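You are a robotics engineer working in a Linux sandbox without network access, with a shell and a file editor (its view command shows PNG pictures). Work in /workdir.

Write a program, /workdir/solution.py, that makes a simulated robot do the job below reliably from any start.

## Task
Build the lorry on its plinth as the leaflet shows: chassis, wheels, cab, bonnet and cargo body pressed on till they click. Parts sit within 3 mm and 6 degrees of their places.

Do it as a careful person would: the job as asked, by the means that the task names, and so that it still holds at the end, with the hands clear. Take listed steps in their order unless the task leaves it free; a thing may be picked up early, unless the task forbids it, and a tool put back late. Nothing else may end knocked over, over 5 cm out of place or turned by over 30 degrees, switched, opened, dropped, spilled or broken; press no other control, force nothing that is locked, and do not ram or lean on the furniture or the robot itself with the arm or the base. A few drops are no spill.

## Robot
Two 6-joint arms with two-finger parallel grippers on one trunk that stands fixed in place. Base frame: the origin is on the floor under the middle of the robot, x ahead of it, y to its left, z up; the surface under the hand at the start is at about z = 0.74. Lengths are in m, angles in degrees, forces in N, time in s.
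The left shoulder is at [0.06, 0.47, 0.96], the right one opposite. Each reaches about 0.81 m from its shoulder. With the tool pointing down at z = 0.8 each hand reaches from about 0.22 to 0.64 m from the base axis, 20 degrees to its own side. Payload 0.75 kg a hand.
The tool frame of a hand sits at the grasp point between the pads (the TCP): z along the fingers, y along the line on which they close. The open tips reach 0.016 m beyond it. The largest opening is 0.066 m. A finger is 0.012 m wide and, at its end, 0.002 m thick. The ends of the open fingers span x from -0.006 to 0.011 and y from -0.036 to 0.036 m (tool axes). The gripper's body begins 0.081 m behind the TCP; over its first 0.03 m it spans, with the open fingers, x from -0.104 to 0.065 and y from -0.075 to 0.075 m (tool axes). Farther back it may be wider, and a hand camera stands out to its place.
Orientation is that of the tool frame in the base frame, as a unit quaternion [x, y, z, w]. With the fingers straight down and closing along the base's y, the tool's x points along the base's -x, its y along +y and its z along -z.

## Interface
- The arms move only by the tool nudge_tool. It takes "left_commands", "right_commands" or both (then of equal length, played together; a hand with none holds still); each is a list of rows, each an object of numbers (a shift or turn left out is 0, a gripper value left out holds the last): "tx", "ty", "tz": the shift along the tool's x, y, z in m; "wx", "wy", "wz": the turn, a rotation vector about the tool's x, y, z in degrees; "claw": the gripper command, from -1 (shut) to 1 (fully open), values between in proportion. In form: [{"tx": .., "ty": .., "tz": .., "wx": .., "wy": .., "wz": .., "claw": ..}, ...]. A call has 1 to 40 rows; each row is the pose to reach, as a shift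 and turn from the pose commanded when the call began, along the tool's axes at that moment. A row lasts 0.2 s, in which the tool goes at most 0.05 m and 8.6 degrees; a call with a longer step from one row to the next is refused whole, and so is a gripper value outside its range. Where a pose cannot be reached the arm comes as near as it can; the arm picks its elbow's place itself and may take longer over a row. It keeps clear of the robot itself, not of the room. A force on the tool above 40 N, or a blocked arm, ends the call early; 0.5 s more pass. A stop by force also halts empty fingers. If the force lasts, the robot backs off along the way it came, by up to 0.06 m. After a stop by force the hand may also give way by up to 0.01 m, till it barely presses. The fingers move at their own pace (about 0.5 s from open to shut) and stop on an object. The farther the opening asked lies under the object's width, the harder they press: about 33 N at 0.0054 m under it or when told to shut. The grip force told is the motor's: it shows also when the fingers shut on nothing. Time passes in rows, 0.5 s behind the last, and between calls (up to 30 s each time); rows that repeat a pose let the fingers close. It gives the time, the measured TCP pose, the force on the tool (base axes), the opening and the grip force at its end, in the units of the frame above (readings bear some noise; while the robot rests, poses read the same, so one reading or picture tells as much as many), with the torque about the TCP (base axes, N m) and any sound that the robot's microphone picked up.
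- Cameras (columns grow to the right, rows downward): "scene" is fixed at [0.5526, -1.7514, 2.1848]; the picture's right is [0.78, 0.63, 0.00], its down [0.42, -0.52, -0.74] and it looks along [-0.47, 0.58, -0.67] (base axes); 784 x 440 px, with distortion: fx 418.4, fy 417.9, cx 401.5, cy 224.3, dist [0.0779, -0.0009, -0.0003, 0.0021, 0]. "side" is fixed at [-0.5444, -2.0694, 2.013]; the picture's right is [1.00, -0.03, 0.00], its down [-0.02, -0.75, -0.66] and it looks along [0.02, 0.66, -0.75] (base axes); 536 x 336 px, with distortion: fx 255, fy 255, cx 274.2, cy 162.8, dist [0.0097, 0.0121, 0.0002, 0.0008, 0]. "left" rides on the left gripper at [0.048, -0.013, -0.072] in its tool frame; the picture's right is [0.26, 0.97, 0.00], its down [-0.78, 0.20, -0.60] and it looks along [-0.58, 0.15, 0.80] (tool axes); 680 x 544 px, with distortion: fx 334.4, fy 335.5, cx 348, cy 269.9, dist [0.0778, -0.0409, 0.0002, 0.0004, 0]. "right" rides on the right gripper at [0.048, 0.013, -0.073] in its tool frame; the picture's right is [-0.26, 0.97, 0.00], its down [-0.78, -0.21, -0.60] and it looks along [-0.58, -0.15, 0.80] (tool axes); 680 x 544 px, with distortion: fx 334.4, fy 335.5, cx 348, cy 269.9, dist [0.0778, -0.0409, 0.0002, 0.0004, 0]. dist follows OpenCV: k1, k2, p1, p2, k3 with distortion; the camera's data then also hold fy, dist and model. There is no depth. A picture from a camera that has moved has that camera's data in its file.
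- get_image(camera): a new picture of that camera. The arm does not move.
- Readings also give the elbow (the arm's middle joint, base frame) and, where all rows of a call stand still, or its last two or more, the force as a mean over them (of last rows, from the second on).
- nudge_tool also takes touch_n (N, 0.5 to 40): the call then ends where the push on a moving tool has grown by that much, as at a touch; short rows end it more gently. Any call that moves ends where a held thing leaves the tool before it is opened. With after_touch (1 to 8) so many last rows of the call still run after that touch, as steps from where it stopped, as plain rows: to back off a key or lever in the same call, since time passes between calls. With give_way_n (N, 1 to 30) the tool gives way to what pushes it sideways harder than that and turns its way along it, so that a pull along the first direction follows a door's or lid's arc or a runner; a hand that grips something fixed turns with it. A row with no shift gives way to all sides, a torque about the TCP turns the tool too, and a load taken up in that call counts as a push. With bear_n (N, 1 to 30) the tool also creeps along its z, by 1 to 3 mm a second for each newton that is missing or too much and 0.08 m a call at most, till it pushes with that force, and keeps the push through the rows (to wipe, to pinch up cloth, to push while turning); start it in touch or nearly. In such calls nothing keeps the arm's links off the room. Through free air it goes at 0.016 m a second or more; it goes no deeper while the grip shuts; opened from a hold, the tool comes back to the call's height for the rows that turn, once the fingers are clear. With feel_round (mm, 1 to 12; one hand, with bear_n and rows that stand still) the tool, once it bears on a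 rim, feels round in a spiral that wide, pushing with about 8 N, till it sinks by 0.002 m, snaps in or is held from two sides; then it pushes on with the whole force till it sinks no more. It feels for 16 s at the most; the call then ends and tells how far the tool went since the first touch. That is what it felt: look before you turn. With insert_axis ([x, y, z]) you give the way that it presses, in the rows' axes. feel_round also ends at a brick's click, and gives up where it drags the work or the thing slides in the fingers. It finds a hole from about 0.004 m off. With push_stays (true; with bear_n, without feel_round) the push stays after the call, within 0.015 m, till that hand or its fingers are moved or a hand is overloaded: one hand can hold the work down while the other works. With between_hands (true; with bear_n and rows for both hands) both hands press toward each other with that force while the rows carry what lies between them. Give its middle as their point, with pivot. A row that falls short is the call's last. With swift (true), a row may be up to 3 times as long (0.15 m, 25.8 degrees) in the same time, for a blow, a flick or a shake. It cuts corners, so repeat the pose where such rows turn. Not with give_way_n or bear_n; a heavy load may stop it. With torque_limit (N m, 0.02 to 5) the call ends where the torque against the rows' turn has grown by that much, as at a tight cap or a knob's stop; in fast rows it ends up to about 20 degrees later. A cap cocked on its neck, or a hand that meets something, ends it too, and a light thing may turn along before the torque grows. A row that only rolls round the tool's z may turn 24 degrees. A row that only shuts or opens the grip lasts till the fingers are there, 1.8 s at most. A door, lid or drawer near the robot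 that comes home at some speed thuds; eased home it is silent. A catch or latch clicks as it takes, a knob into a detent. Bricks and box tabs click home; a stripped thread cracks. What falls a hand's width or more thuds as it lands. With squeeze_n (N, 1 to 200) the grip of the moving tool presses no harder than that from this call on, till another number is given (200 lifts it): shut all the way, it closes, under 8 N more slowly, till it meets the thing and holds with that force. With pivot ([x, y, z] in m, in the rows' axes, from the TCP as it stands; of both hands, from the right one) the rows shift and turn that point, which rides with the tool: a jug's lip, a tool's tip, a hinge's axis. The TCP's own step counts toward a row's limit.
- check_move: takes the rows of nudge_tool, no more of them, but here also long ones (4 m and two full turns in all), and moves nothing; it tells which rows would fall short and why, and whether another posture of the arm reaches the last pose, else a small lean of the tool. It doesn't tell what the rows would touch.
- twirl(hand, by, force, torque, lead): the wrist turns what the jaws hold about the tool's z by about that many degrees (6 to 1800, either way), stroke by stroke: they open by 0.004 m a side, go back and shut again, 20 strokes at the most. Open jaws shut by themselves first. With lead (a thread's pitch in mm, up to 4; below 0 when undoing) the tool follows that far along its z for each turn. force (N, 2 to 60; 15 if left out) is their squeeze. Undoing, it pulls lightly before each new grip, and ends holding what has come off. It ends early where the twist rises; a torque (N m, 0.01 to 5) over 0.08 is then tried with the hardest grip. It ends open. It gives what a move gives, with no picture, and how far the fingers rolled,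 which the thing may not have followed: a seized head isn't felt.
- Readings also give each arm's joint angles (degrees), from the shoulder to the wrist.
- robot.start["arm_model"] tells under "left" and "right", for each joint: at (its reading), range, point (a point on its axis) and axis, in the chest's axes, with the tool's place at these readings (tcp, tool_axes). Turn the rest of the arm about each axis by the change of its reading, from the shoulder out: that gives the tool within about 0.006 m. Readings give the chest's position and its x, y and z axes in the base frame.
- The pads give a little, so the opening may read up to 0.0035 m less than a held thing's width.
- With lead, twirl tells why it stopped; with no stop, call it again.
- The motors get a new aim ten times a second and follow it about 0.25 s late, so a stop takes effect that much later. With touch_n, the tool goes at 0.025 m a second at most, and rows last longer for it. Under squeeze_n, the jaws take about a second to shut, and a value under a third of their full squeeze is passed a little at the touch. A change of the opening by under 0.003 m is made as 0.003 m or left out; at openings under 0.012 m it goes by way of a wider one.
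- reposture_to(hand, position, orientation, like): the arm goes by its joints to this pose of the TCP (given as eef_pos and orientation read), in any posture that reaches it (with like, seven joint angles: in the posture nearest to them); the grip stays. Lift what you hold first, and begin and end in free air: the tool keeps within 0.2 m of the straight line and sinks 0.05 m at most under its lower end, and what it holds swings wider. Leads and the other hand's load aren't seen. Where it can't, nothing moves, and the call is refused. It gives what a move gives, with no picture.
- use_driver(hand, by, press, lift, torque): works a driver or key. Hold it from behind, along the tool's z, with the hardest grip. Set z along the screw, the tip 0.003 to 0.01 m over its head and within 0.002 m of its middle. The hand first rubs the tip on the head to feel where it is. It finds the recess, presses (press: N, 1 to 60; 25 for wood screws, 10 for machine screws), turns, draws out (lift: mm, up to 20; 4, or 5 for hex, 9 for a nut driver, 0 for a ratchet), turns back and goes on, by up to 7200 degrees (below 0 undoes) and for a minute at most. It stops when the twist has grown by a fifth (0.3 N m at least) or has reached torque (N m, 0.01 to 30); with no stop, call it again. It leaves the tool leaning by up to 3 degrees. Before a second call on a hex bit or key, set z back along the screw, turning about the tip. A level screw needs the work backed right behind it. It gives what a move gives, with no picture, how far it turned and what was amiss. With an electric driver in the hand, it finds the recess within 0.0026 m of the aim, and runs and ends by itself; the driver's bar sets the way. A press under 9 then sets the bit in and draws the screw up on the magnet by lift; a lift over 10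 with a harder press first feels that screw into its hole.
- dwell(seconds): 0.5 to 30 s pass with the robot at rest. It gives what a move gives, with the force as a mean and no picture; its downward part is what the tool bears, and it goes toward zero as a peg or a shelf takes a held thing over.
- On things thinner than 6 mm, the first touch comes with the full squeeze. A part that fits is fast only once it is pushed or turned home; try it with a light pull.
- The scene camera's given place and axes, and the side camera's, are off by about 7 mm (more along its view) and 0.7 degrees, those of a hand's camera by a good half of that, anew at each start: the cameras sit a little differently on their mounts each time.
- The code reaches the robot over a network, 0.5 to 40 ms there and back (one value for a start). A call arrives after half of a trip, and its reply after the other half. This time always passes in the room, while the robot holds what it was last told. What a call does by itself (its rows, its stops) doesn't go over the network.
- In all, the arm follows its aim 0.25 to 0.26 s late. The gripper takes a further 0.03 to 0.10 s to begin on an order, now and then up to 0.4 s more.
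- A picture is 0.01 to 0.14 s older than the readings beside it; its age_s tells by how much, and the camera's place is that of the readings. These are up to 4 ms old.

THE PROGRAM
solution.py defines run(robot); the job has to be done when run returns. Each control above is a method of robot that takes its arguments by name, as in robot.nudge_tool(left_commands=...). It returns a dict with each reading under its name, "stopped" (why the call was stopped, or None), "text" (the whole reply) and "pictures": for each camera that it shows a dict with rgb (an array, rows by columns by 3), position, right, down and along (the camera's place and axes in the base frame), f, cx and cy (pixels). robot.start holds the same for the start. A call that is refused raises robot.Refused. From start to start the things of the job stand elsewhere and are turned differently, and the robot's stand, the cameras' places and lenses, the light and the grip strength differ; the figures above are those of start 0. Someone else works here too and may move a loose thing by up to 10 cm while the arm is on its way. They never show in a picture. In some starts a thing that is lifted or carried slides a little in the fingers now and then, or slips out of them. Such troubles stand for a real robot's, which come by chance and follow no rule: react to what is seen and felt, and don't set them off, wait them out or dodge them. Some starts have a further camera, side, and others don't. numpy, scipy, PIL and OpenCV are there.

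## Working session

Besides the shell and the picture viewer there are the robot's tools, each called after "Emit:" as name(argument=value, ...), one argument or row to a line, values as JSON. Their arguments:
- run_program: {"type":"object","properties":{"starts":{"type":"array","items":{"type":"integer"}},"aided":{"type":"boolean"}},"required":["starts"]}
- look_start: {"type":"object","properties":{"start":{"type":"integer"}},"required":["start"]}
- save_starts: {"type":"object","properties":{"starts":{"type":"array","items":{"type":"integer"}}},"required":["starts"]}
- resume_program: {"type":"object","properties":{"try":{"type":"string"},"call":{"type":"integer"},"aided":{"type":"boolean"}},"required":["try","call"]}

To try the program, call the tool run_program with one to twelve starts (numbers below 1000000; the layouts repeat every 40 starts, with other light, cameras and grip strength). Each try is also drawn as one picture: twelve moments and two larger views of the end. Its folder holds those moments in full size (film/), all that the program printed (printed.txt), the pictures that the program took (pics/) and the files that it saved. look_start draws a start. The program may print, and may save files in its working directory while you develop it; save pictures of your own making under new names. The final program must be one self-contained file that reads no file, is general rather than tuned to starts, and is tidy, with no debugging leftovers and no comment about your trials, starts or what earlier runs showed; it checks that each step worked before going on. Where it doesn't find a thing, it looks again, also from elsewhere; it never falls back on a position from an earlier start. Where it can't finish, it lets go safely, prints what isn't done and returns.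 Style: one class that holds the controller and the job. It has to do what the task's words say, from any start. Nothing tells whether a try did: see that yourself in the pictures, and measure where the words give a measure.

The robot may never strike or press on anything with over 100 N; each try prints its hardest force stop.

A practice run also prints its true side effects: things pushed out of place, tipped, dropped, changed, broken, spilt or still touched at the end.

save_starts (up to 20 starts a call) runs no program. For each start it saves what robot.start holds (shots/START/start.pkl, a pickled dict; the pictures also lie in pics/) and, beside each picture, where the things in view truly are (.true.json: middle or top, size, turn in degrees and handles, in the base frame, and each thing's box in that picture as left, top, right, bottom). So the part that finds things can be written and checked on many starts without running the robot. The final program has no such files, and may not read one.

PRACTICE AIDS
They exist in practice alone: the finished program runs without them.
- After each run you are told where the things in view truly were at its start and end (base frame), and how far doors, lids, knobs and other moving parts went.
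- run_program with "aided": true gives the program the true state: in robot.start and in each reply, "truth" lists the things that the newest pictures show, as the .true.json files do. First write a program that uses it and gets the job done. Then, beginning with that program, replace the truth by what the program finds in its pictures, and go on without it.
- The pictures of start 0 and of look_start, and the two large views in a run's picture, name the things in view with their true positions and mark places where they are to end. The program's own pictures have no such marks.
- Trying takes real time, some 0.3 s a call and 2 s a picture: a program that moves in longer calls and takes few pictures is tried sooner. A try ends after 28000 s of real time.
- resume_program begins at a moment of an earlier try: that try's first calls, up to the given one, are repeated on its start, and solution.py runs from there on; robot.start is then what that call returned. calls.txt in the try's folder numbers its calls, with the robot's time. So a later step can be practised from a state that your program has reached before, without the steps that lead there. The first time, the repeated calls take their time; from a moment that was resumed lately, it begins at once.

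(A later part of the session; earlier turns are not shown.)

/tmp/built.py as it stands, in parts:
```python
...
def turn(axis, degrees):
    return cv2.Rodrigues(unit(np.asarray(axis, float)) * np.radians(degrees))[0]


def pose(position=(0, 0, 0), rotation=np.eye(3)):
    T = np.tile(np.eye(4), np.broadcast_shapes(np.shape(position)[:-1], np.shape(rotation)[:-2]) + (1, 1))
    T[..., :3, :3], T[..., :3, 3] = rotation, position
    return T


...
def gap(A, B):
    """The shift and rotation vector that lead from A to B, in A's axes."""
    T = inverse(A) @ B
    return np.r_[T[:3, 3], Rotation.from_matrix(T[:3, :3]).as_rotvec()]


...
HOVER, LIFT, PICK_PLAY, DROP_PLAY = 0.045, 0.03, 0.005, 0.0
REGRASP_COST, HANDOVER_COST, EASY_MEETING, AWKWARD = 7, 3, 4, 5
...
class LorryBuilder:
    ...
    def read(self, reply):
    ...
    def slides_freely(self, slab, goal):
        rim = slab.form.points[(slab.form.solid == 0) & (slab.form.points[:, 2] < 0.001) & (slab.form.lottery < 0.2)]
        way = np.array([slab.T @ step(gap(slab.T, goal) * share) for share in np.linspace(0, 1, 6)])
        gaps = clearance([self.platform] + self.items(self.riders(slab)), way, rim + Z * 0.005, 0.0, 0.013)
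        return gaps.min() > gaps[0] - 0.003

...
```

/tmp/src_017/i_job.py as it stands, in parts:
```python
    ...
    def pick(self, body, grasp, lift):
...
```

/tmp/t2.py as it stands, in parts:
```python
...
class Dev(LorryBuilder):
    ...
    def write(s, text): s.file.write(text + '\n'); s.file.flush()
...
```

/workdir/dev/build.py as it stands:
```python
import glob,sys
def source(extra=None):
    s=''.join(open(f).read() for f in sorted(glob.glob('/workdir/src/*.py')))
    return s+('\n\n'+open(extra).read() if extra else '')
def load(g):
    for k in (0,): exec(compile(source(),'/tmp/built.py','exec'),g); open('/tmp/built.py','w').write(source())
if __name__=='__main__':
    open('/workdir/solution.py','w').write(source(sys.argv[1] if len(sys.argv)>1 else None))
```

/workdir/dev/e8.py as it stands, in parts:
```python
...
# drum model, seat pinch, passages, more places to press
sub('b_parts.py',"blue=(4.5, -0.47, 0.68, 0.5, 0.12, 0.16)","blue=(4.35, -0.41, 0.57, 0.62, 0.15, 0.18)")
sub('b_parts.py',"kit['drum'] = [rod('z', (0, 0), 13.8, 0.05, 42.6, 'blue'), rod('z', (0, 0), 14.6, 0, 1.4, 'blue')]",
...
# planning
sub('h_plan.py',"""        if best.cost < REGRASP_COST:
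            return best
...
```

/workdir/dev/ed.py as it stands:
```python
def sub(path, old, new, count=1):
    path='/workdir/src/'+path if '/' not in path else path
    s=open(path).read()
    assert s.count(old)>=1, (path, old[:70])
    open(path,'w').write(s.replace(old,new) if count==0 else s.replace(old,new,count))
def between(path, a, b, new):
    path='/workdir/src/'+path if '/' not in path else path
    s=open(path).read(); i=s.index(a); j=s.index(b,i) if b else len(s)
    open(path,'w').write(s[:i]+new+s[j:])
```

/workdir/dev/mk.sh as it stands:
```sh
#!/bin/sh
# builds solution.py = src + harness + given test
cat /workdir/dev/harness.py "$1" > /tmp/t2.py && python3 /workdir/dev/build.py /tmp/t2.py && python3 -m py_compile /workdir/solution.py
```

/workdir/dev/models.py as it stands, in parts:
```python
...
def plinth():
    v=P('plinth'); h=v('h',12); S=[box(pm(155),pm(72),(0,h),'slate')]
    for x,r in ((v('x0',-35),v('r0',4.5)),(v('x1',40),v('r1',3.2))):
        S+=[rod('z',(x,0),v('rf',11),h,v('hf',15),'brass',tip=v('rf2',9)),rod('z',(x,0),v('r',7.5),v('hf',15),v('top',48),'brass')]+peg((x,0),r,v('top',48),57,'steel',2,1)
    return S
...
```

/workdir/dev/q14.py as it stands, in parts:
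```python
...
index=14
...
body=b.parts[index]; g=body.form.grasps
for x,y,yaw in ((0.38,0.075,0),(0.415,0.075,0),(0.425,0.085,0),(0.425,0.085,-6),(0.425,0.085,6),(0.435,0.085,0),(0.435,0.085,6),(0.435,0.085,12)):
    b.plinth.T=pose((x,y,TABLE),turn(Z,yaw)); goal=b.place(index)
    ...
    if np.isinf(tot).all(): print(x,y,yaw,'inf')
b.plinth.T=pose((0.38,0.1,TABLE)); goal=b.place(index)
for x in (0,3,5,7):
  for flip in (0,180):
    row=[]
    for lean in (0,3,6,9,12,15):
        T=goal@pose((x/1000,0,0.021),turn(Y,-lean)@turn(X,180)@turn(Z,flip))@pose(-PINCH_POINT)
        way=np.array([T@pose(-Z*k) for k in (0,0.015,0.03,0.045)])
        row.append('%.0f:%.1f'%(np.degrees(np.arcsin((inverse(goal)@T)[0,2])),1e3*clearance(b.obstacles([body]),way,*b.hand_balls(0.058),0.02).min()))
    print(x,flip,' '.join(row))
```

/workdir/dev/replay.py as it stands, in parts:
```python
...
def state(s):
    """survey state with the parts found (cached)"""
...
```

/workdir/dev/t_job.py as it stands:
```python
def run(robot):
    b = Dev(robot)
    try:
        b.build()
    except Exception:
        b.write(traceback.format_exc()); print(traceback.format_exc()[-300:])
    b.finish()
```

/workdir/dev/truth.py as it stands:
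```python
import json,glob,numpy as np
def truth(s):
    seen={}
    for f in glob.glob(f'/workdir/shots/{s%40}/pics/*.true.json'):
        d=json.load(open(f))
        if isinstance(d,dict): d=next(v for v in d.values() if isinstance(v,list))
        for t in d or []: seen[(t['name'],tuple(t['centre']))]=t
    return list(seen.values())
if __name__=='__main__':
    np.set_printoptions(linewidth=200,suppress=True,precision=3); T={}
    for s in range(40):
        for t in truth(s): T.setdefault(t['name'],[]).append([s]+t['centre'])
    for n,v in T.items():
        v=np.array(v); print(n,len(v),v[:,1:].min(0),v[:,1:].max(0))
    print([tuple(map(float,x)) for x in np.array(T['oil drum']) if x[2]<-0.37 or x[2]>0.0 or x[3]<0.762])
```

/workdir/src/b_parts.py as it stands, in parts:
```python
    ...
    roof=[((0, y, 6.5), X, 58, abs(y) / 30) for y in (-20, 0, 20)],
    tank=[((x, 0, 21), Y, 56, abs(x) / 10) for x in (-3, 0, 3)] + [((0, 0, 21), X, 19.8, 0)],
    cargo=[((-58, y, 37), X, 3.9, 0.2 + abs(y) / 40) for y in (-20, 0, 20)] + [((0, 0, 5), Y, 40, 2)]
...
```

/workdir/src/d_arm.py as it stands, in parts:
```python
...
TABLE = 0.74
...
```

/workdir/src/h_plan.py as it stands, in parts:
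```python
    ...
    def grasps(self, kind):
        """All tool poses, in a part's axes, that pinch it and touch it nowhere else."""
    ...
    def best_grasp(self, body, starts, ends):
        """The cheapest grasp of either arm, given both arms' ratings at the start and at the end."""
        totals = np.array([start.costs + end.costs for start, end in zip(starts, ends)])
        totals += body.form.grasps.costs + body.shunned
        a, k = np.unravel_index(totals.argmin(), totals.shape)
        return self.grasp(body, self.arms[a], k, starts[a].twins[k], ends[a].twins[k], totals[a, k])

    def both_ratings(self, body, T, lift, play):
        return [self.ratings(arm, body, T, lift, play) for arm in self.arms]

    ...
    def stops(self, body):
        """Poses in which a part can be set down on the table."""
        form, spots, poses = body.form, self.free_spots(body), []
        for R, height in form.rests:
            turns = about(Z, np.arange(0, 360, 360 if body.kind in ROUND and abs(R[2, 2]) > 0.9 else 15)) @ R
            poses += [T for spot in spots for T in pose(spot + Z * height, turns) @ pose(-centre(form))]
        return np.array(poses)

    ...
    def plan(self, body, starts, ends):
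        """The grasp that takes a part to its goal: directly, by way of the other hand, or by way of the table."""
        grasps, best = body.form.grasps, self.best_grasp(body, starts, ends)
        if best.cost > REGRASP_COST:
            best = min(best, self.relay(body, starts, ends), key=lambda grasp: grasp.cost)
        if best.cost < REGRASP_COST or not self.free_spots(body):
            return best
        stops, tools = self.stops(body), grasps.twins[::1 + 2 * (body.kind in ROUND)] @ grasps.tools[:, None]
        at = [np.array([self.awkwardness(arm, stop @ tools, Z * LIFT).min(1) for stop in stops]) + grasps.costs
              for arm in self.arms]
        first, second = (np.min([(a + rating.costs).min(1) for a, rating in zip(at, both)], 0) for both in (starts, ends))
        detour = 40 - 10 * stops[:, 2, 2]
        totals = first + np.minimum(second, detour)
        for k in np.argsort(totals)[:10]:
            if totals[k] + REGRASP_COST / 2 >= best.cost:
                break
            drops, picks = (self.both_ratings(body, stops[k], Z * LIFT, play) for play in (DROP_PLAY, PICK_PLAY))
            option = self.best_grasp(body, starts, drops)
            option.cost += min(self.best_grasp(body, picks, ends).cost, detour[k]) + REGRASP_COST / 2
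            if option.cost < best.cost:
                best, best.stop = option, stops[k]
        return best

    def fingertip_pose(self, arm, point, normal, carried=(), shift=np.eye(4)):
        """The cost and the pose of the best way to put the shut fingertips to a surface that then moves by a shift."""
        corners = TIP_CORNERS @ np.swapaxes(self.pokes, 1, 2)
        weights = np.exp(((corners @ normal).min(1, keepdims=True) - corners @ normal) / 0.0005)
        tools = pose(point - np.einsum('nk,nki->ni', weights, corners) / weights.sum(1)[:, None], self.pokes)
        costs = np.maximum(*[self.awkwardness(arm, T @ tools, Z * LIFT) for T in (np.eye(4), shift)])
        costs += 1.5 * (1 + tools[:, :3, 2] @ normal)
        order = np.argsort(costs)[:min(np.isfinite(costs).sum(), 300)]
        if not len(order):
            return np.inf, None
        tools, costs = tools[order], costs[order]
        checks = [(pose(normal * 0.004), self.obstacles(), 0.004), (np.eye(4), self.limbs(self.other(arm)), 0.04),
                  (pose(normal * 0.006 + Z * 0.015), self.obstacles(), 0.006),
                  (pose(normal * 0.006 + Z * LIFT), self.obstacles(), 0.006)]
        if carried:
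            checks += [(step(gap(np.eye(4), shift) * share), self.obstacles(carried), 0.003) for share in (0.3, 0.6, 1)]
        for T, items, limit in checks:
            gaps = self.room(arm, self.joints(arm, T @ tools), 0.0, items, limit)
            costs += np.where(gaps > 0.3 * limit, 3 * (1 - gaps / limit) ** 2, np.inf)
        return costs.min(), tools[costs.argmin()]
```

```bash
cd /workdir && python3 - <<'E'
s=open('dev/q14.py').read()
a=s.index('for x,y,yaw in'); c=s.index('b.plinth.T=pose((0.38,0.1,TABLE))')
s=s[:a]+s[c:]
s=s.replace('turn(Y,-lean)','turn(Y,lean)').replace('(0,3,6,9,12,15)','(3,6,7.5,9,11,13,15,18)').replace('for x in (0,3,5,7)','for x,z in ((3,21),(5,21),(7,21),(3,25),(5,25))').replace('0,0.021)','0,z/1000)').replace('print(x,flip','print(x,z,flip')
open('dev/q15.py','w').write(s)
E
dev/py q15.py; grep -E "^ *[0-9]+ 14 tank: (plan|SETBACK|result|before|crept)" runs/02[3-7]_start*/log.txt | cut -c1-170; grep -n "def finger_solids" -A16 src/d_arm.py
```

```text
3 21 0 -3:-5.5 -6:-6.9 -7:-7.5 -9:-7.4 -11:-5.4 -13:-3.4 -15:-1.3 -18:1.8
3 21 180 -3:-4.6 -6:-3.4 -7:-2.8 -9:-1.2 -11:1.1 -13:3.3 -15:5.5 -18:8.9
5 21 0 -3:-5.5 -6:-6.9 -7:-6.9 -9:-5.4 -11:-3.4 -13:-1.4 -15:0.7 -18:3.8
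5 21 180 -3:-4.4 -6:-2.4 -7:-0.8 -9:0.8 -11:3.1 -13:5.3 -15:7.5 -18:10.9
7 21 0 -3:-5.5 -6:-6.4 -7:-4.9 -9:-3.4 -11:-1.4 -13:0.6 -15:2.7 -18:5.8
7 21 180 -3:-3.7 -6:-0.4 -7:1.2 -9:2.8 -11:5.1 -13:7.3 -15:9.5 -18:12.4
3 25 0 -3:-6.7 -6:-5.8 -7:-5.8 -9:-4.5 -11:-3.5 -13:-2.9 -15:-1.3 -18:1.8
3 25 180 -3:-4.6 -6:-1.7 -7:-0.3 -9:1.2 -11:1.8 -13:3.3 -15:5.5 -18:8.9
5 25 0 -3:-6.7 -6:-5.4 -7:-4.7 -9:-4.2 -11:-3.4 -13:-1.4 -15:0.7 -18:3.8
5 25 180 -3:-2.6 -6:0.3 -7:1.0 -9:1.4 -11:3.1 -13:5.3 -15:7.5 -18:10.9
runs/024_start1/log.txt:  181 14 tank: plan left 0.7 regrasp False [ 0.  -0.4 33.5] [119.3 119.3 -15.7]
runs/024_start1/log.txt:  220 14 tank: before [ 0.8 -0.2 12.2] [-0.1 -0.4 -0.2]
runs/024_start1/log.txt:  247 14 tank: crept [ 0.4 -0.2  0. ] [-0.6 -0.7 -0. ]
runs/024_start1/log.txt:  251 14 tank: result [ 0.1 -0.1  0.8] score 0.62 click False 
runs/024_start24/log.txt:  248 14 tank: plan left 0.9 regrasp False [-0.   7.9 30.7] [ 114.9 -114.9   22.9]
runs/024_start24/log.txt:  302 14 tank: before [ 0.  -0.2 11.6] [-0.   0.   0.1]
runs/024_start24/log.txt:  329 14 tank: crept [0.1 0.3 0.1] [-0.2 -0.1 -0. ]
runs/024_start24/log.txt:  334 14 tank: result [ 0.4 -0.3  0.8] score 0.68 click False 
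runs/024_start6/log.txt:  258 14 tank: plan left inf regrasp False [ 0.6  0.  33. ] [  0. 180.   0.]
runs/024_start6/log.txt:  258 14 tank: SETBACK RuntimeError('no way to grasp the tank') 
runs/024_start6/log.txt:  298 14 tank: plan left 2.9 regrasp False [ 0.   4.4 32.7] [105.7 105.7 -35.9]
runs/024_start6/log.txt:  336 14 tank: before [ 0.8 -0.1 12.6] [-0.1 -0.3 -0.1]
runs/024_start6/log.txt:  352 14 tank: crept [ 0.2 -0.5  0.3] [ 0.4  0.  -0.1]
runs/024_start6/log.txt:  357 14 tank: result [0.4 0.2 0.3] score 0.60 click False 
runs/024_start9/log.txt:  183 14 tank: plan left 0.3 regrasp False [ 0.  -2.  33.4] [123.4 123.4  -8.1]
runs/024_start9/log.txt:  228 14 tank: before [ 0.5 -0.5 12.2] [-0.  -0.4  0. ]
runs/024_start9/log.txt:  242 14 tank: crept [ 0.4 -0.   0.4] [-0.1 -1.   0.2]
runs/024_start9/log.txt:  247 14 tank: result [0.3 0.1 0.9] score 0.67 click False 
runs/026_start1/log.txt:  661 14 tank: SETBACK RuntimeError('the bonnet is not where it was') 
runs/026_start1/log.txt:  718 14 tank: SETBACK RuntimeError('the bonnet is not where it was') 
runs/026_start1/log.txt:  776 14 tank: SETBACK RuntimeError('the bonnet is not where it was') 
runs/026_start1/log.txt:  834 14 tank: SETBACK RuntimeError('the bonnet is not where it was') 
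runs/026_start1/log.txt:  891 14 tank: SETBACK RuntimeError('the bonnet is not where it was') 
runs/026_start11/log.txt: 1414 14 tank: plan left 6.9 regrasp True hands 0 [-1.3  0.  33.5] [  0.  157.5   0. ]
runs/026_start11/log.txt: 1467 14 tank: plan left 2.6 regrasp False hands 0 [-8.1 -0.  32.4] [179.6   0.   11.8]
runs/026_start11/log.txt: 1507 14 tank: SETBACK RuntimeError('the plinth is not where it was') 
runs/026_start11/log.txt: 1612 14 tank: plan left 2.6 regrasp False hands 0 [ 8.1  0.  32.4] [  -0.  -172.5   -0. ]
runs/026_start11/log.txt: 1650 14 tank: SETBACK RuntimeError('the plinth is not where it was') 
runs/027_start0/log.txt: 1868 14 tank: plan left 1.8 regrasp False hands 0 [-4.3  0.  33.5] [  0.  157.5   0. ]
runs/027_start0/log.txt: 1917 14 tank: before [ 0.4 -0.5 11.7] [-0.1  0.  -0.1]
runs/027_start0/log.txt: 1937 14 tank: crept [-1.2  0.1  0.3] [ 0.4  3.4 -0.2]
runs/027_start0/log.txt: 1973 14 tank: result [0.3 0.2 2.3] score 0.43 click False 
runs/027_start11/log.txt: 2875 14 tank: plan left 6.6 regrasp True hands 0 [ 1.3 -0.  33.5] [-176.5   -0.    35.1]
runs/027_start11/log.txt: 2929 14 tank: plan left 2.4 regrasp False hands 0 [-9.6 -0.  31.7] [178.5   0.   23.5]
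runs/027_start11/log.txt: 2966 14 tank: before [ 0.4 -0.8  8.2] [-0.1 -0.2  0.3]
runs/027_start11/log.txt: 2986 14 tank: crept [-0.3  0.3  0.3] [0.1 0.1 0.2]
runs/027_start11/log.txt: 2992 14 tank: result [0.1 0.1 0.7] score 0.49 click False 
runs/027_start2/log.txt: 1920 14 tank: plan left 3.2 regrasp False hands 0 [-4.3  0.  33.5] [  0.  157.5   0. ]
runs/027_start2/log.txt: 1969 14 tank: before [0.5 0.5 9.5] [ 0.1 -0.1 -0.2]
runs/027_start2/log.txt: 1988 14 tank: crept [-0.7  0.2  0.5] [ 0.1  3.  -0.2]
runs/027_start2/log.txt: 2023 14 tank: result [0.4 0.1 2.8] score 0.44 click False 
runs/027_start3/log.txt: 1639 14 tank: plan left 3.9 regrasp False hands 0 [-4.3  0.  33.5] [  0.  157.5   0. ]
runs/027_start3/log.txt: 1694 14 tank: before [-0.3 -0.2  9.8] [-0.2 -0.3  0. ]
runs/027_start3/log.txt: 1714 14 tank: crept [-1.   0.3  0.2] [ 0.   3.  -0.1]
runs/027_start3/log.txt: 1749 14 tank: result [0.5 0.3 2.7] score 0.51 click False 
119:def finger_solids():
120-    """One finger, with y counted outward from its tip's inner face."""
121-    cuts = [((-1.4, 8.6), (-0.1, 1.9), 15.7), ((-19.1, 17.9), (5, 23.3), -32), ((-26, 24.5), (6.5, 26), -41),
122-            ((-27, 27.5), (7, 26.5), -48), ((-24, 23), (7.5, 26.5), -55), ((-24, 23), (7.5, 26.5), -78)]
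123-    rings = [box(x, y, (z, z), 'finger')[0] for x, y, z in cuts]
124-    return [(a, b, 'finger') for a, b in zip(rings, rings[1:])]
125-
126-
127-def hand_solids():
128-    """Rail, motor, housing, camera and wrist."""
129-    return [box((-27, 25), span(78), (-101, -77), 'finger'), box((-40, 20), span(22), (-135, -101), 'finger'),
130-            box((-112, -40), span(23), (-138, -95), 'finger'), box((36, 68), span(26), (-93, -77), 'finger'),
131-            box((50, 68), span(26), (-77, -62), 'finger'), box(span(38), span(38), (-215, -135), 'finger')]
132-
133-
134-def skin(solids, spacing):
135-    """Points all over the faces of four-sided solids, in metres."""
```

```bash
cd /workdir && cat > dev/e10.py <<'E'
from ed import *
sub('b_parts.py',"for x in (-3, 0, 3)] + [((0, 0, 21), X, 19.8, 0)]","for x in (-7, -3, 0, 3, 7)] + [((0, 0, 21), X, 19.8, 0)]")
between('h_plan.py',"        first, second = (np.min(","    def fingertip_pose",'''
        def onward(picks, up):
            """The cost from a stop to the goal; one more stop is dear, less so upright and for an arm that gets there."""
            return np.min([(costs + np.minimum(end.costs, 40 - 10 * up + 5 * np.isinf(end.costs).all())).min(-1)
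                           for costs, end in zip(picks, ends)], 0)

        totals = np.min([(costs + start.costs).min(1) for costs, start in zip(at, starts)], 0) + onward(at, stops[:, 2, 2:3])
        for k in np.argsort(totals)[:10]:
            if totals[k] + REGRASP_COST / 2 >= best.cost:
                break
            drops, picks = (self.both_ratings(body, stops[k], Z * LIFT, play) for play in (DROP_PLAY, PICK_PLAY))
            option = self.best_grasp(body, starts, drops)
            option.cost += onward([pick.costs + grasps.costs for pick in picks], stops[k, 2, 2]) + REGRASP_COST / 2
            if option.cost < best.cost:
                best, best.stop = option, stops[k]
        return best

''')
E
cat dev/ed.py; dev/py e10.py; sed -n '/def plan/,/def fingertip_pose/p' src/h_plan.py
sed -i 's/^os.chdir(.\/tmp.)$/os.chdir("\/tmp"); exec(os.environ.get("PRE",""))/' dev/dry.py; grep -n PRE dev/dry.py
(PRE="Dev.skips=lambda s,i: i not in (0,1,4,7)" dev/py dry.py 11 > /tmp/a.txt 2>&1 &); dev/py q12.py 11 18 0.431 0.0736 0.06 | tail -13 | head -7; sleep 30; cat /tmp/a.txt
```

```text
def sub(path, old, new, count=1):
    path='/workdir/src/'+path if '/' not in path else path
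    s=open(path).read()
    assert s.count(old)>=1, (path, old[:70])
    open(path,'w').write(s.replace(old,new) if count==0 else s.replace(old,new,count))
def between(path, a, b, new):
    path='/workdir/src/'+path if '/' not in path else path
    s=open(path).read(); i=s.index(a); j=s.index(b,i) if b else len(s)
    open(path,'w').write(s[:i]+new+s[j:])
    def plan(self, body, starts, ends):
        """The grasp that takes a part to its goal: directly, by way of the other hand, or by way of the table."""
        grasps, best = body.form.grasps, self.best_grasp(body, starts, ends)
        if best.cost > REGRASP_COST:
            best = min(best, self.relay(body, starts, ends), key=lambda grasp: grasp.cost)
        if best.cost < REGRASP_COST or not self.free_spots(body):
            return best
        stops, tools = self.stops(body), grasps.twins[::1 + 2 * (body.kind in ROUND)] @ grasps.tools[:, None]
        at = [np.array([self.awkwardness(arm, stop @ tools, Z * LIFT).min(1) for stop in stops]) + grasps.costs
              for arm in self.arms]

        def onward(picks, up):
            """The cost from a stop to the goal; one more stop is dear, less so upright and for an arm that gets there."""
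            return np.min([(costs + np.minimum(end.costs, 40 - 10 * up + 5 * np.isinf(end.costs).all())).min(-1)
                           for costs, end in zip(picks, ends)], 0)

        totals = np.min([(costs + start.costs).min(1) for costs, start in zip(at, starts)], 0) + onward(at, stops[:, 2, 2:3])
        for k in np.argsort(totals)[:10]:
            if totals[k] + REGRASP_COST / 2 >= best.cost:
                break
            drops, picks = (self.both_ratings(body, stops[k], Z * LIFT, play) for play in (DROP_PLAY, PICK_PLAY))
            option = self.best_grasp(body, starts, drops)
            option.cost += onward([pick.costs + grasps.costs for pick in picks], stops[k, 2, 2]) + REGRASP_COST / 2
            if option.cost < best.cost:
                best, best.stop = option, stops[k]
        return best

    def fingertip_pose(self, arm, point, normal, carried=(), shift=np.eye(4)):
4:os.chdir("/tmp"); exec(os.environ.get("PRE",""))
direct inf
relay inf 5.24507737159729
spots [array([ 440., -100.]), array([ 500., -100.]), array([ 440., -160.]), array([440., 340.]), array([440., 600.]), array([440., 280.]), array([ 460., -480.]), array([ 460., -540.]), array([ 440., -240.])]
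plan 36.47901123992619 right [[ 1.   0.   0.   0.4]
 [ 0.   1.   0.  -0.1]
 [ 0.   0.   1.   0.8]
 [ 0.   0.   0.   1. ]] 7.709320783615112
    6 survey: shove right mat [-60.    0.4   0. ] [0. 0. 0.]
   30 survey: slid [-8.5 -3.5 -0. ] [ 0.   0.  -0.6]
   48 0 chassis: plan left 1.4 regrasp False hands 0 [-11.9  -0.   27.7] [176.5   0.   35.1]
   77 1 wheel: tow left 1.3 [-76.5  -2.6  -0.1] [-0.  -0.   1.9]
  101 1 wheel: slid [-9.3 -1.7  0.1] [ 0.   0.  -0.3]
  104 1 wheel: found [-9.3 -1.7  0.1] [ 0.   0.  -0.3]
  104 1 wheel: plan left 0.4 regrasp False hands 0 [11.4 -0.   5.1] [-135.3   -0.   118.7]
  164 4 wheel: tow left 0.6 [-20.8  21.6  -0.1] [-0.  -0.   0.3]
  180 4 wheel: slid [-4.5  4.8  0.1] [0.  0.  0.1]
  183 4 wheel: found [-4.5  4.8  0.1] [0.  0.  0.1]
  183 4 wheel: plan right 1.7 regrasp False hands 0 [ 9.7 -0.   7.9] [-149.7   -0.   100. ]
  253 7 cab: tow left 0.4 [-18.5   0.2  -0.1] [-0.  -0.  -0.1]
  273 7 cab: slid [-9.1 -1.2  0.1] [ 0.   0.  -0.4]
  277 7 cab: found [-9.1 -1.2  0.1] [ 0.   0.  -0.4]
  277 7 cab: tow left 0.3 [ 9.1  1.3 -0.1] [-0.  -0.   0.4]
  287 7 cab: slid [5.6 6.3 0.1] [0.  0.  0.5]
  291 7 cab: found [5.6 6.3 0.1] [0.  0.  0.5]
  291 7 cab: plan left 2.3 regrasp False hands 0 [-3.3 44.5 41.5] [  0.  157.5   0. ]
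```

```bash
cd /workdir && grep -E ": (tow|found|push back) " runs/02[67]_start*/log.txt | cut -c6-150; cat > dev/q16.py <<'E'
from replay import *
b=state(11); np.set_printoptions(precision=1,suppress=True,linewidth=200)
b.plinth.home=b.plinth.T.copy()
print([gap(np.eye(4),m.T)*[1e3,1e3,1e3,57,57,57] for m in b.mats+[b.plinth]])
for p in b.parts[:5]: p.found=False
for x,y in ((0.47,0.055),(0.447,0.08)):
    b.plinth.T=pose((x,y,TABLE))
    for yaw in (-4,0,4,8):
        print(x,y,yaw,[int(b.slides_freely(b.plinth,pose((0.424,yy,TABLE),turn(Z,yaw)))) for yy in (0.07,0.075,0.08,0.085,0.09,0.095)])
E
dev/py q16.py
```

```text
026_start1/log.txt:  553 14 tank: tow by bonnet left 0.2 [-78.4  11.6  -0. ] [ 0.  -0.   0.2]
026_start1/log.txt:  636 14 tank: found [ 71.7 -11.   -0. ] [ 0.  -0.  -0.1]
026_start1/log.txt:  636 14 tank: tow by bonnet left 0.2 [-71.7  10.9   0. ] [-0.   0.   0.1]
026_start1/log.txt:  694 14 tank: tow by bonnet left 0.2 [-71.9  11.1   0.1] [-0.   0.   0.1]
026_start1/log.txt:  752 14 tank: tow by bonnet left 0.2 [-71.9  11.    0.1] [-0.   0.   0.1]
026_start1/log.txt:  809 14 tank: tow by bonnet left 0.2 [-71.9  11.    0.1] [-0.   0.   0.1]
026_start1/log.txt:  867 14 tank: tow by bonnet left 0.2 [-71.9  11.    0.1] [-0.   0.   0.1]
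026_start11/log.txt:  261 4 wheel: tow by chassis left 1.4 [-75.8 -33.1  -0.2] [ 0.  -0.   2.1]
026_start11/log.txt:  320 4 wheel: found [ 1.3 -2.8  0.1] [-0.   0.  -0.3]
026_start11/log.txt: 1316 14 tank: tow by bonnet left 0.9 [-61.2  56.3   0. ] [ 0.  -0.   0.4]
026_start11/log.txt: 1414 14 tank: found [ -3.4 -12.8   0. ] [-0. -0. -6.]
026_start16/log.txt:  518 13 roof: tow by bonnet left 0.4 [-143.3   18.7   -0. ] [-0.   0.  -0.5]
026_start16/log.txt:  596 13 roof: found [63.5 -5.5 -0. ] [-0.  -0.   0.1]
026_start3/log.txt:  478 10 seat: tow by bonnet left 0.3 [32.1 27.8  0.1] [ 0.  -0.  -1.9]
026_start3/log.txt:  539 10 seat: found [ 3.2  5.9 -0.2] [-0.   0.  -1.6]
026_start36/log.txt:  610 13 roof: tow by bonnet left 1.2 [-137.1   44.    -0.2] [ 0.1 -0.  -5.7]
026_start36/log.txt:  685 13 roof: found [ 75.7 -13.5   0. ] [-0.   0.   2.6]
027_start0/log.txt: 1082 7 cab: tow left 0.5 [-121.2   -4.5    0.1] [0.  0.  2.1]
027_start0/log.txt: 1152 7 cab: found [ 7.4  3.2 -0.1] [ 0.  -0.  -0.6]
027_start0/log.txt: 2657 end: push back left [[-1.5, -1.6, -1.0], [inf, inf, inf]] [113.6  -0.8   0. ] [-0.  -0.  -1.6]
027_start0/log.txt: 2728 end: found [ 1.7  5.9 -0. ] [-0.  -0.   0.6]
027_start11/log.txt:  267 1 wheel: tow left 1.3 [-76.4  -2.8  -0.1] [-0.  -0.   2.1]
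027_start11/log.txt:  327 1 wheel: found [3.6 1.7 0.1] [ 0.   0.  -0.9]
027_start11/log.txt: 1380 7 cab: tow left 0.6 [-59.2  14.7   0.2] [-0.  0. -2.]
027_start11/log.txt: 1437 7 cab: found [-1.8 -1.  -0.3] [ 0.  -0.   0.8]
027_start2/log.txt:  878 7 cab: tow left 0.4 [-25.7  21.3   0.1] [-0.1  0.   2.2]
027_start2/log.txt:  939 7 cab: found [ 0.2  0.8 -0.1] [ 0.1 -0.  -2. ]
027_start2/log.txt: 2645 end: push back left [[-1.2, -0.1, 1.0], [-0.6, 0.4, 1.4]] [26.3 -3.3  0. ] [0.  0.  0.6]
027_start2/log.txt: 2703 end: found [ 1.2  1.8 -0. ] [-0.   0.  -0.2]
027_start3/log.txt:  912 7 cab: tow left 0.3 [26.  10.7  0.2] [0.  0.  1.6]
027_start3/log.txt:  963 7 cab: found [-1.6  3.7 -0.2] [-0.  -0.  -1.1]
[array([557. , 331. , 739.9,  -0. ,  -0. ,   0.3]), array([ 560.9, -230.3,  740. ,   -0. ,   -0. ,    0.4]), array([553.5,  60.2, 740.1,   0. ,   0. ,  -1.9])]
0.47 0.055 -4 [1, 1, 1, 0, 0, 0]
0.47 0.055 0 [1, 1, 1, 0, 0, 0]
0.47 0.055 4 [1, 0, 0, 0, 0, 0]
0.47 0.055 8 [0, 0, 0, 0, 0, 0]
0.447 0.08 -4 [1, 1, 1, 0, 0, 0]
0.447 0.08 0 [1, 1, 1, 0, 0, 0]
0.447 0.08 4 [1, 0, 0, 0, 0, 0]
0.447 0.08 8 [0, 0, 0, 0, 0, 0]
```

```bash
cd /workdir && (dev/py dry.py 36 > /tmp/b.txt 2>&1 &); dev/py dry.py 11 > /tmp/a.txt 2>&1; sleep 20; for f in a b; do grep -vE "slid|found" /tmp/$f.txt | cut -c1-62 | tail -32; done
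```

```text
   48 0 chassis: plan left 1.4 regrasp False hands 0 [-11.9  -
   77 1 wheel: tow left 1.3 [-76.5  -2.6  -0.1] [-0.  -0.   1.
  104 1 wheel: plan left 0.4 regrasp False hands 0 [11.4 -0.  
  164 2 wheel: plan left 0.7 regrasp False hands 0 [-10.7   0.
  223 3 wheel: plan right 1.1 regrasp False hands 0 [-8.6  0. 
  285 4 wheel: tow left 0.6 [-20.8  21.6  -0.1] [-0.  -0.   0.
  308 4 wheel: plan right 1.7 regrasp False hands 0 [-9.7  0. 
  375 5 radiator: plan left 0.2 regrasp False hands 0 [ 0.  -3
  407 6 engine: plan left 0.3 regrasp False hands 0 [ 3.6  0. 
  443 7 cab: tow left 0.4 [-18.5   0.2  -0.1] [-0.  -0.  -0.1]
  465 7 cab: tow left 0.3 [ 9.1  1.3 -0.1] [-0.  -0.   0.4]
  479 7 cab: plan left 2.3 regrasp False hands 0 [-3.3 44.5 41
  535 8 bonnet: plan left 0.2 regrasp False hands 0 [ 7.6  0. 
  575 9 steering: plan left 1.7 regrasp False hands 0 [-5.1 -0
  618 10 seat: plan left 9.0 regrasp False hands 1 [ 0.  12.4 
  703 11 seat: plan left 8.2 regrasp True hands 0 [11.1  0.  5
  735 11 seat: plan left 4.3 regrasp False hands 0 [-5.7 -0.  
  785 12 windscreen: plan right 2.1 regrasp False hands 0 [ 0.
  824 13 roof: plan right 6.6 regrasp False hands 0 [  0.  -27
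  854 14 tank: plan left 4.3 regrasp False hands 0 [ 6.6 -0.  
  890 15 cargo: plan right 5.5 regrasp False hands 1 [-17.7 -4
  984 16 drum: plan right 6.6 regrasp True hands 0 [ 0.4  0.  
 1009 16 drum: plan left 2.6 regrasp False hands 0 [ 2.9 -0.  
 1043 17 drum: plan right 5.0 regrasp False hands 0 [ 4.4 -0. 
 1075 18 wheel: plan right 36.0 regrasp True hands 0 [ 3.6  0.
 1100 18 wheel: plan left 7.3 regrasp True hands 0 [ 2.9 -0.  
 1133 18 wheel: plan left 1.3 regrasp False hands 0 [-6.6 -0. 
 1172 19 tailgate: plan right 5.9 regrasp False hands 1 [-0.  
 1239 end: push back left [[-1.5, -1.6, -1.4], [inf, inf, inf]
 1267 end: shove right mat [68.4  3.8  0. ] [-0.  -0.   0.6]
The lorry is built.
START 11 cpu 166 sim 1325 calls 720
Traceback (most recent call last):
  File "/workdir/dev/dry.py", line 6, in <module>
    a=state(s); f=Fake(globals(),s); f.Refused=KeyError; f.hel
  File "<string>", line 41, in state
  File "<string>", line 15, in replay
  File "/tmp/built.py", line 1046, in survey
    views = self.find_mat(self.left)
  File "/tmp/built.py", line 1024, in find_mat
    raise RuntimeError('no place to look from')
RuntimeError: no place to look from
```

```bash
cd /workdir && sed -n 76,330p src/e_state.py
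```

```text
    def read(self, reply):
        self.reply = reply
        for arm in self.arms:
            turned = Rotation.from_quat(reply[arm.name + '_orientation']).as_matrix()
            arm.reading = pose(reply[arm.name + '_eef_pos'], turned)
            q = fused(arm.side, arm.reading, np.delete(reply[arm.name + '_joint angles'], 2) - JOINT_ZERO)
            self.fade(arm, np.linalg.norm(q - arm.q))
            arm.q, arm.width, arm.force = q, reply[arm.name + '_gripper_width'], np.array(reply[arm.name + '_force'])
        for sound in re.findall(r'heard:.*', reply['text']):
            self.snaps += sound.count('snap') + sound.count('click')
            self.pops += sound.count('pop')
            if 'pop' in sound:
                self.sprung = np.array([apply(self.tool(arm), PINCH_POINT) for arm in self.arms])

    def fade(self, arm, degrees):
        """Forgets an arm's error in its last posture as it moves away from that."""
        k, kept = arm.slot + np.arange(18, 24), np.exp(-degrees / 60)
        arm.calibration[18:] *= kept
        self.covariance[k] *= kept
        self.covariance[:, k] *= kept
        self.covariance[k, k] += (1 - kept ** 2) * CALIBRATION[18:] ** 2

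    @staticmethod
    def fail(reason):
        raise RuntimeError(reason)

    def other(self, arm):
        return self.right if arm is self.left else self.left

    def misreading(self, arm, q):
        zero, sag, _, present = np.degrees(arm.calibration).reshape(4, 6)
        return zero + sag * gravity_load(arm.side, q) + present

    def tool(self, arm, q=None):
        """Where the tool truly is at a reading."""
        q = arm.q if q is None else q
        return forward(arm.side, q + self.misreading(arm, q)).tool

    def joints(self, arm, T):
        """The reading at which the tool truly is at T."""
        q = joints_for(arm.side, T)
        return q - self.misreading(arm, q)

    def add_body(self, kind):
        body = Record(kind=kind, form=self.forms[kind], slot=len(self.covariance), parent=None, T=np.eye(4),
                      found=False, hidden=False, sure=False, fitted=False, clicked=False, refused=False,
                      slid=False, score=0.0, seen=0, shunned=0.0, home=None)
        self.covariance = block_diag(self.covariance, np.eye(6))
        self.bodies.append(body)
        return body

    def doubt(self, body, millimetres, degrees):
        """Restarts a body's uncertainty, in its parent's axes."""
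        k = slice(body.slot, body.slot + 6)
        self.covariance[k], self.covariance[:, k] = 0, 0
        self.covariance[k, k] = np.diag(np.r_[np.ones(3) * millimetres / 1000, np.radians(np.ones(3) * degrees)] ** 2)

    def shake(self, body, millimetres, degrees):
        """Adds to a body's uncertainty."""
        k = np.arange(6) + body.slot
        self.covariance[k, k] += np.r_[np.ones(3) * millimetres / 1000, np.radians(np.ones(3) * degrees)] ** 2

    def where(self, thing):
        """The pose of a body, or of an arm's tool."""
        if not hasattr(thing, 'form'):
            return self.tool(thing)
        return thing.T if thing.parent is None else self.where(thing.parent) @ thing.T

    def rides(self, thing, carrier):
        return thing is not None and (thing is carrier or self.rides(thing.parent, carrier))

    def middle(self, body):
        return apply(self.where(body), centre(body.form))

    def attach(self, body, parent):
        """Lets a body ride on an arm, on another body or on nothing from now on."""
        T = self.where(body)
        body.parent, body.T = parent, np.eye(4)
        body.T = inverse(self.where(body)) @ T
        for arm in self.arms:
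            arm.held = body if arm is parent else None if arm.held is body else arm.held

    def items(self, but=()):
        return [(b.form, self.where(b)) for b in self.bodies if b.found and not any(b is other for other in but)]

    def correct(self, change):
        for arm in self.arms:
            arm.calibration += change[arm.slot:arm.slot + 24]
        for body in self.bodies:
            pivot = pose(apply(body.T, centre(body.form)))
            body.T = pivot @ step(change[body.slot:body.slot + 6]) @ inverse(pivot) @ body.T

    # ------------------------------------------------------------ looking

    def look(self, arms):
        """A view from each of the arms, once they are at rest."""
        self.read(self.robot.dwell(seconds=0.5))
        views = list(map(develop, [self.robot.get_image(camera=arm.name)['pictures'][arm.name] for arm in arms]))
        for arm, view in zip(arms, views):
            view.arm, view.q, view.opening, view.other = arm, arm.q, arm.width, self.limbs(self.other(arm))
            view.error, view.noise, view.camera = np.zeros(6), VIEW_NOISE, None
            fingers = np.median(view.tones[-100:-40, np.r_[10:60, -60:-10]], (0, 1))
            view.cast[1:] = (fingers - TONES[PAINTS.index('finger')])[1:]
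        return views

    def camera(self, view):
        if view.camera is not None:
            return view.camera
        return self.tool(view.arm, view.q) @ step(view.error) @ view.arm.mount @ step(view.arm.calibration[12:18])

    def fingers(self, T, opening):
        return [(self.forms[name], T @ pose(Y * flip * opening / 2, np.diag([1, flip, 1])))
                for flip in (1, -1) for name in ('blade', 'knuckle')]

    def scene(self, view, column=0, size=0):
        """All that a view shows, in the camera's axes, and (with size) how it moves there as the state changes."""
        arm, to_camera = view.arm, inverse(self.camera(view))
        tool = inverse(arm.mount @ step(arm.calibration[12:18]))
        items = self.fingers(tool, view.opening) + [(form, to_camera @ T) for form, T in view.other + [self.table]]
        owners = [arm, None, arm] + [None] * (len(items) - 3)
        for body in self.bodies:
            if body.found and not body.hidden:
                items.append((body.form, tool @ body.T if body.parent is arm else to_camera @ self.where(body)))
                owners.append(body)
        if not size:
            return items, owners
        on_hand = np.zeros((6, size))
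        on_hand[:, arm.slot + 12:arm.slot + 18] = -np.eye(6)
        in_room = on_hand - adjoint(to_camera) @ self.arm_rates(arm, view.q, size)
        in_room[:, column:column + 6] = -adjoint(tool)
        rates = []
        for owner, (_, T) in zip(owners, items):
            rates.append(on_hand if self.rides(owner, arm) else in_room)
            while owner is not None and owner is not arm:
                own = np.zeros((6, size))
                if hasattr(owner, 'form'):
                    T = T @ inverse(owner.T)
                    own[:, owner.slot:owner.slot + 6] = adjoint(T @ pose(apply(owner.T, centre(owner.form))))
                else:
                    own = adjoint(to_camera) @ self.arm_rates(owner, owner.q, size)
                rates[-1], owner = rates[-1] + own, owner.parent
        return items, owners, rates

    def arm_rates(self, arm, q, size):
        chain, rates = forward(arm.side, q + self.misreading(arm, q)), np.zeros((6, size))
        twists = np.c_[np.cross(chain.points, chain.axes), chain.axes].T
        rates[:, arm.slot:arm.slot + 24] = np.c_[twists, twists * gravity_load(arm.side, q), np.zeros((6, 6)), twists]
        return rates

    def balance(self, view):
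        """Takes the picture's exposure and colour cast from the surfaces that should show in it."""
        uv = pixel_grid((0, 0), view.size, 16)
        paint = cast(self.scene(view)[0], np.zeros(3), sight(view, uv)).paint
        known = np.isin(paint, [PAINTS.index(name) for name in ('mat', 'slate', 'olive', 'tan')]) & usable(view, uv)
        if known.sum() > 30:
            view.cast = np.median(sample(view.tones, uv[known]) - TONES[paint[known]], 0)

    def edge_terms(self, views, reach, only):
        """For each view and thing in it: its edge points' candidates, and how they move with the state."""
        terms, first = [], len(self.covariance)
        for k, view in enumerate(views):
            items, owners, rates = self.scene(view, first + 6 * k, first + 6 * len(views))
            chosen = [i for i, owner in enumerate(owners) if owner is not None and (only is None or self.rides(owner, only))]
            edges = outline(view, items, chosen, 3.0)
            if len(edges.uv):
                offsets, merits = edge_candidates(view, edges, reach)
                motion = edge_rates(view, edges)
                terms += [Record(owner=owners[i], offsets=offsets[m], merits=merits[m], motion=motion[m], rates=rates[i])
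                          for i, m in ((i, edges.item == i) for i in chosen) if m.any()]
        return terms

    def adjust(self, views, schedule=FINE_FIT, only=None):
        """Fits the arms' calibration and all poses, or only one body's pose, to the edges in the views."""
        first = len(self.covariance)
        prior = block_diag(self.covariance, *[np.diag(view.noise ** 2) for view in views])
        moved = np.concatenate([np.zeros(first)] + [view.error for view in views])
        free = np.arange(len(prior)) if only is None else only.slot + np.arange(6)
        information = np.linalg.inv(prior[np.ix_(free, free)])
        for reach, blurs in schedule:
            for view in views if only is None else ():
                self.balance(view)
            terms, change = self.edge_terms(views, reach, only), np.zeros(len(prior))
            for blur in np.repeat(blurs, 3):
                matrix, pull = information.copy(), -information @ moved[free]
                for term in terms:
                    aim, term.trust = assign(term.offsets, term.merits, term.motion @ (term.rates @ change), blur)
                    weights = term.trust * np.clip(term.trust.mean() * 6 - 1.2, 0.02, 1) / blur ** 2 / (1 + len(aim) / 80)
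                    rates, weighted = term.rates[:, free], term.motion.T * weights
                    matrix += rates.T @ (weighted @ term.motion @ rates)
                    pull += rates.T @ (weighted @ aim)
                change[free] = np.linalg.solve(matrix, pull)
            self.correct(change)
            moved += change
            for view, error in zip(views, moved[first:].reshape(-1, 6)):
                view.error = error.copy()
        if only is None:
            self.covariance = np.linalg.inv(matrix)[:first, :first]
        for body in self.bodies if only is None else [only]:
            body.seen, score = self.agreement(body, [term for term in terms if self.rides(term.owner, body)])
            kept = 0 if only else max(1 - body.seen / 100, 0)
            body.score = kept * body.score + (1 - kept) * score

    @staticmethod
    def agreement(body, terms):
        """The number of a body's edge points and their mean trust; a slab has to agree both along and across."""
        trust = np.concatenate([np.zeros(0)] + [term.trust for term in terms])
        score = trust.sum() / (len(trust) + 1)
        if terms and body.kind not in PINCHES:
            pulls = np.vstack([term.motion @ term.rates[:, body.slot:body.slot + 2] for term in terms]) ** 2
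            pulls /= pulls.sum(1, keepdims=True) + 1e-9
            score = min(score, *(trust @ pulls + 20 * score) / (pulls.sum(0) + 20) + 0.06)
        return len(trust), score

    def search(self, body, views):
        """Fits a body from other poses near its own, and keeps one that is clearly better."""
        held = any(body is arm.held for arm in self.arms)
        spread = SLIP if held else TUMBLE if body.kind in PINCHES else SLIDE
        pivot, start = pose(PINCH_POINT if held else apply(body.T, centre(body.form))), body.T
        best = 1.15 * max(body.score, 0.38 * (spread is SLIDE)) ** 2 * body.seen, start
        self.doubt(body, *spread)
        for shift, angles in self.random.normal(size=(10, 2, 3)) * spread:
            body.T = pivot @ step(np.r_[shift / 1000, np.radians(angles)]) @ inverse(pivot) @ start
            self.adjust(views, WIDE_FIT, only=body)
            best = max(best, (body.score ** 2 * body.seen, body.T), key=lambda fit: fit[0])
            if body.score > GOOD_FIT + 0.05 and best[1] is body.T:
                break
        body.T = best[1]
        self.doubt(body, *spread / 3)

    def observe(self, arms, schedule=FINE_FIT, suspects=()):
        """Fits all to a view from each of the arms; suspects that fit badly are tried in other poses."""
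        views = self.look(arms)
        for view in views:
            view.noise = VIEW_NOISE / 5
            self.fade(view.arm, 1)
        self.adjust(views, schedule)
        for body in suspects:
            if body.score < GOOD_FIT and body.seen > 40:
                self.search(body, views)
                self.adjust(views)
        for view in views:
            view.camera = self.camera(view)
        return views
```

```bash
cd /workdir && cp -r src dev/bak/src_028 && sh dev/mk.sh dev/t_job.py && grep -n "^LIMIT" solution.py; free -m | head -2
```

```text
2325:LIMIT = 12
               total        used        free      shared  buff/cache   available
Mem:            3984         364        3529          13         345        3620
```

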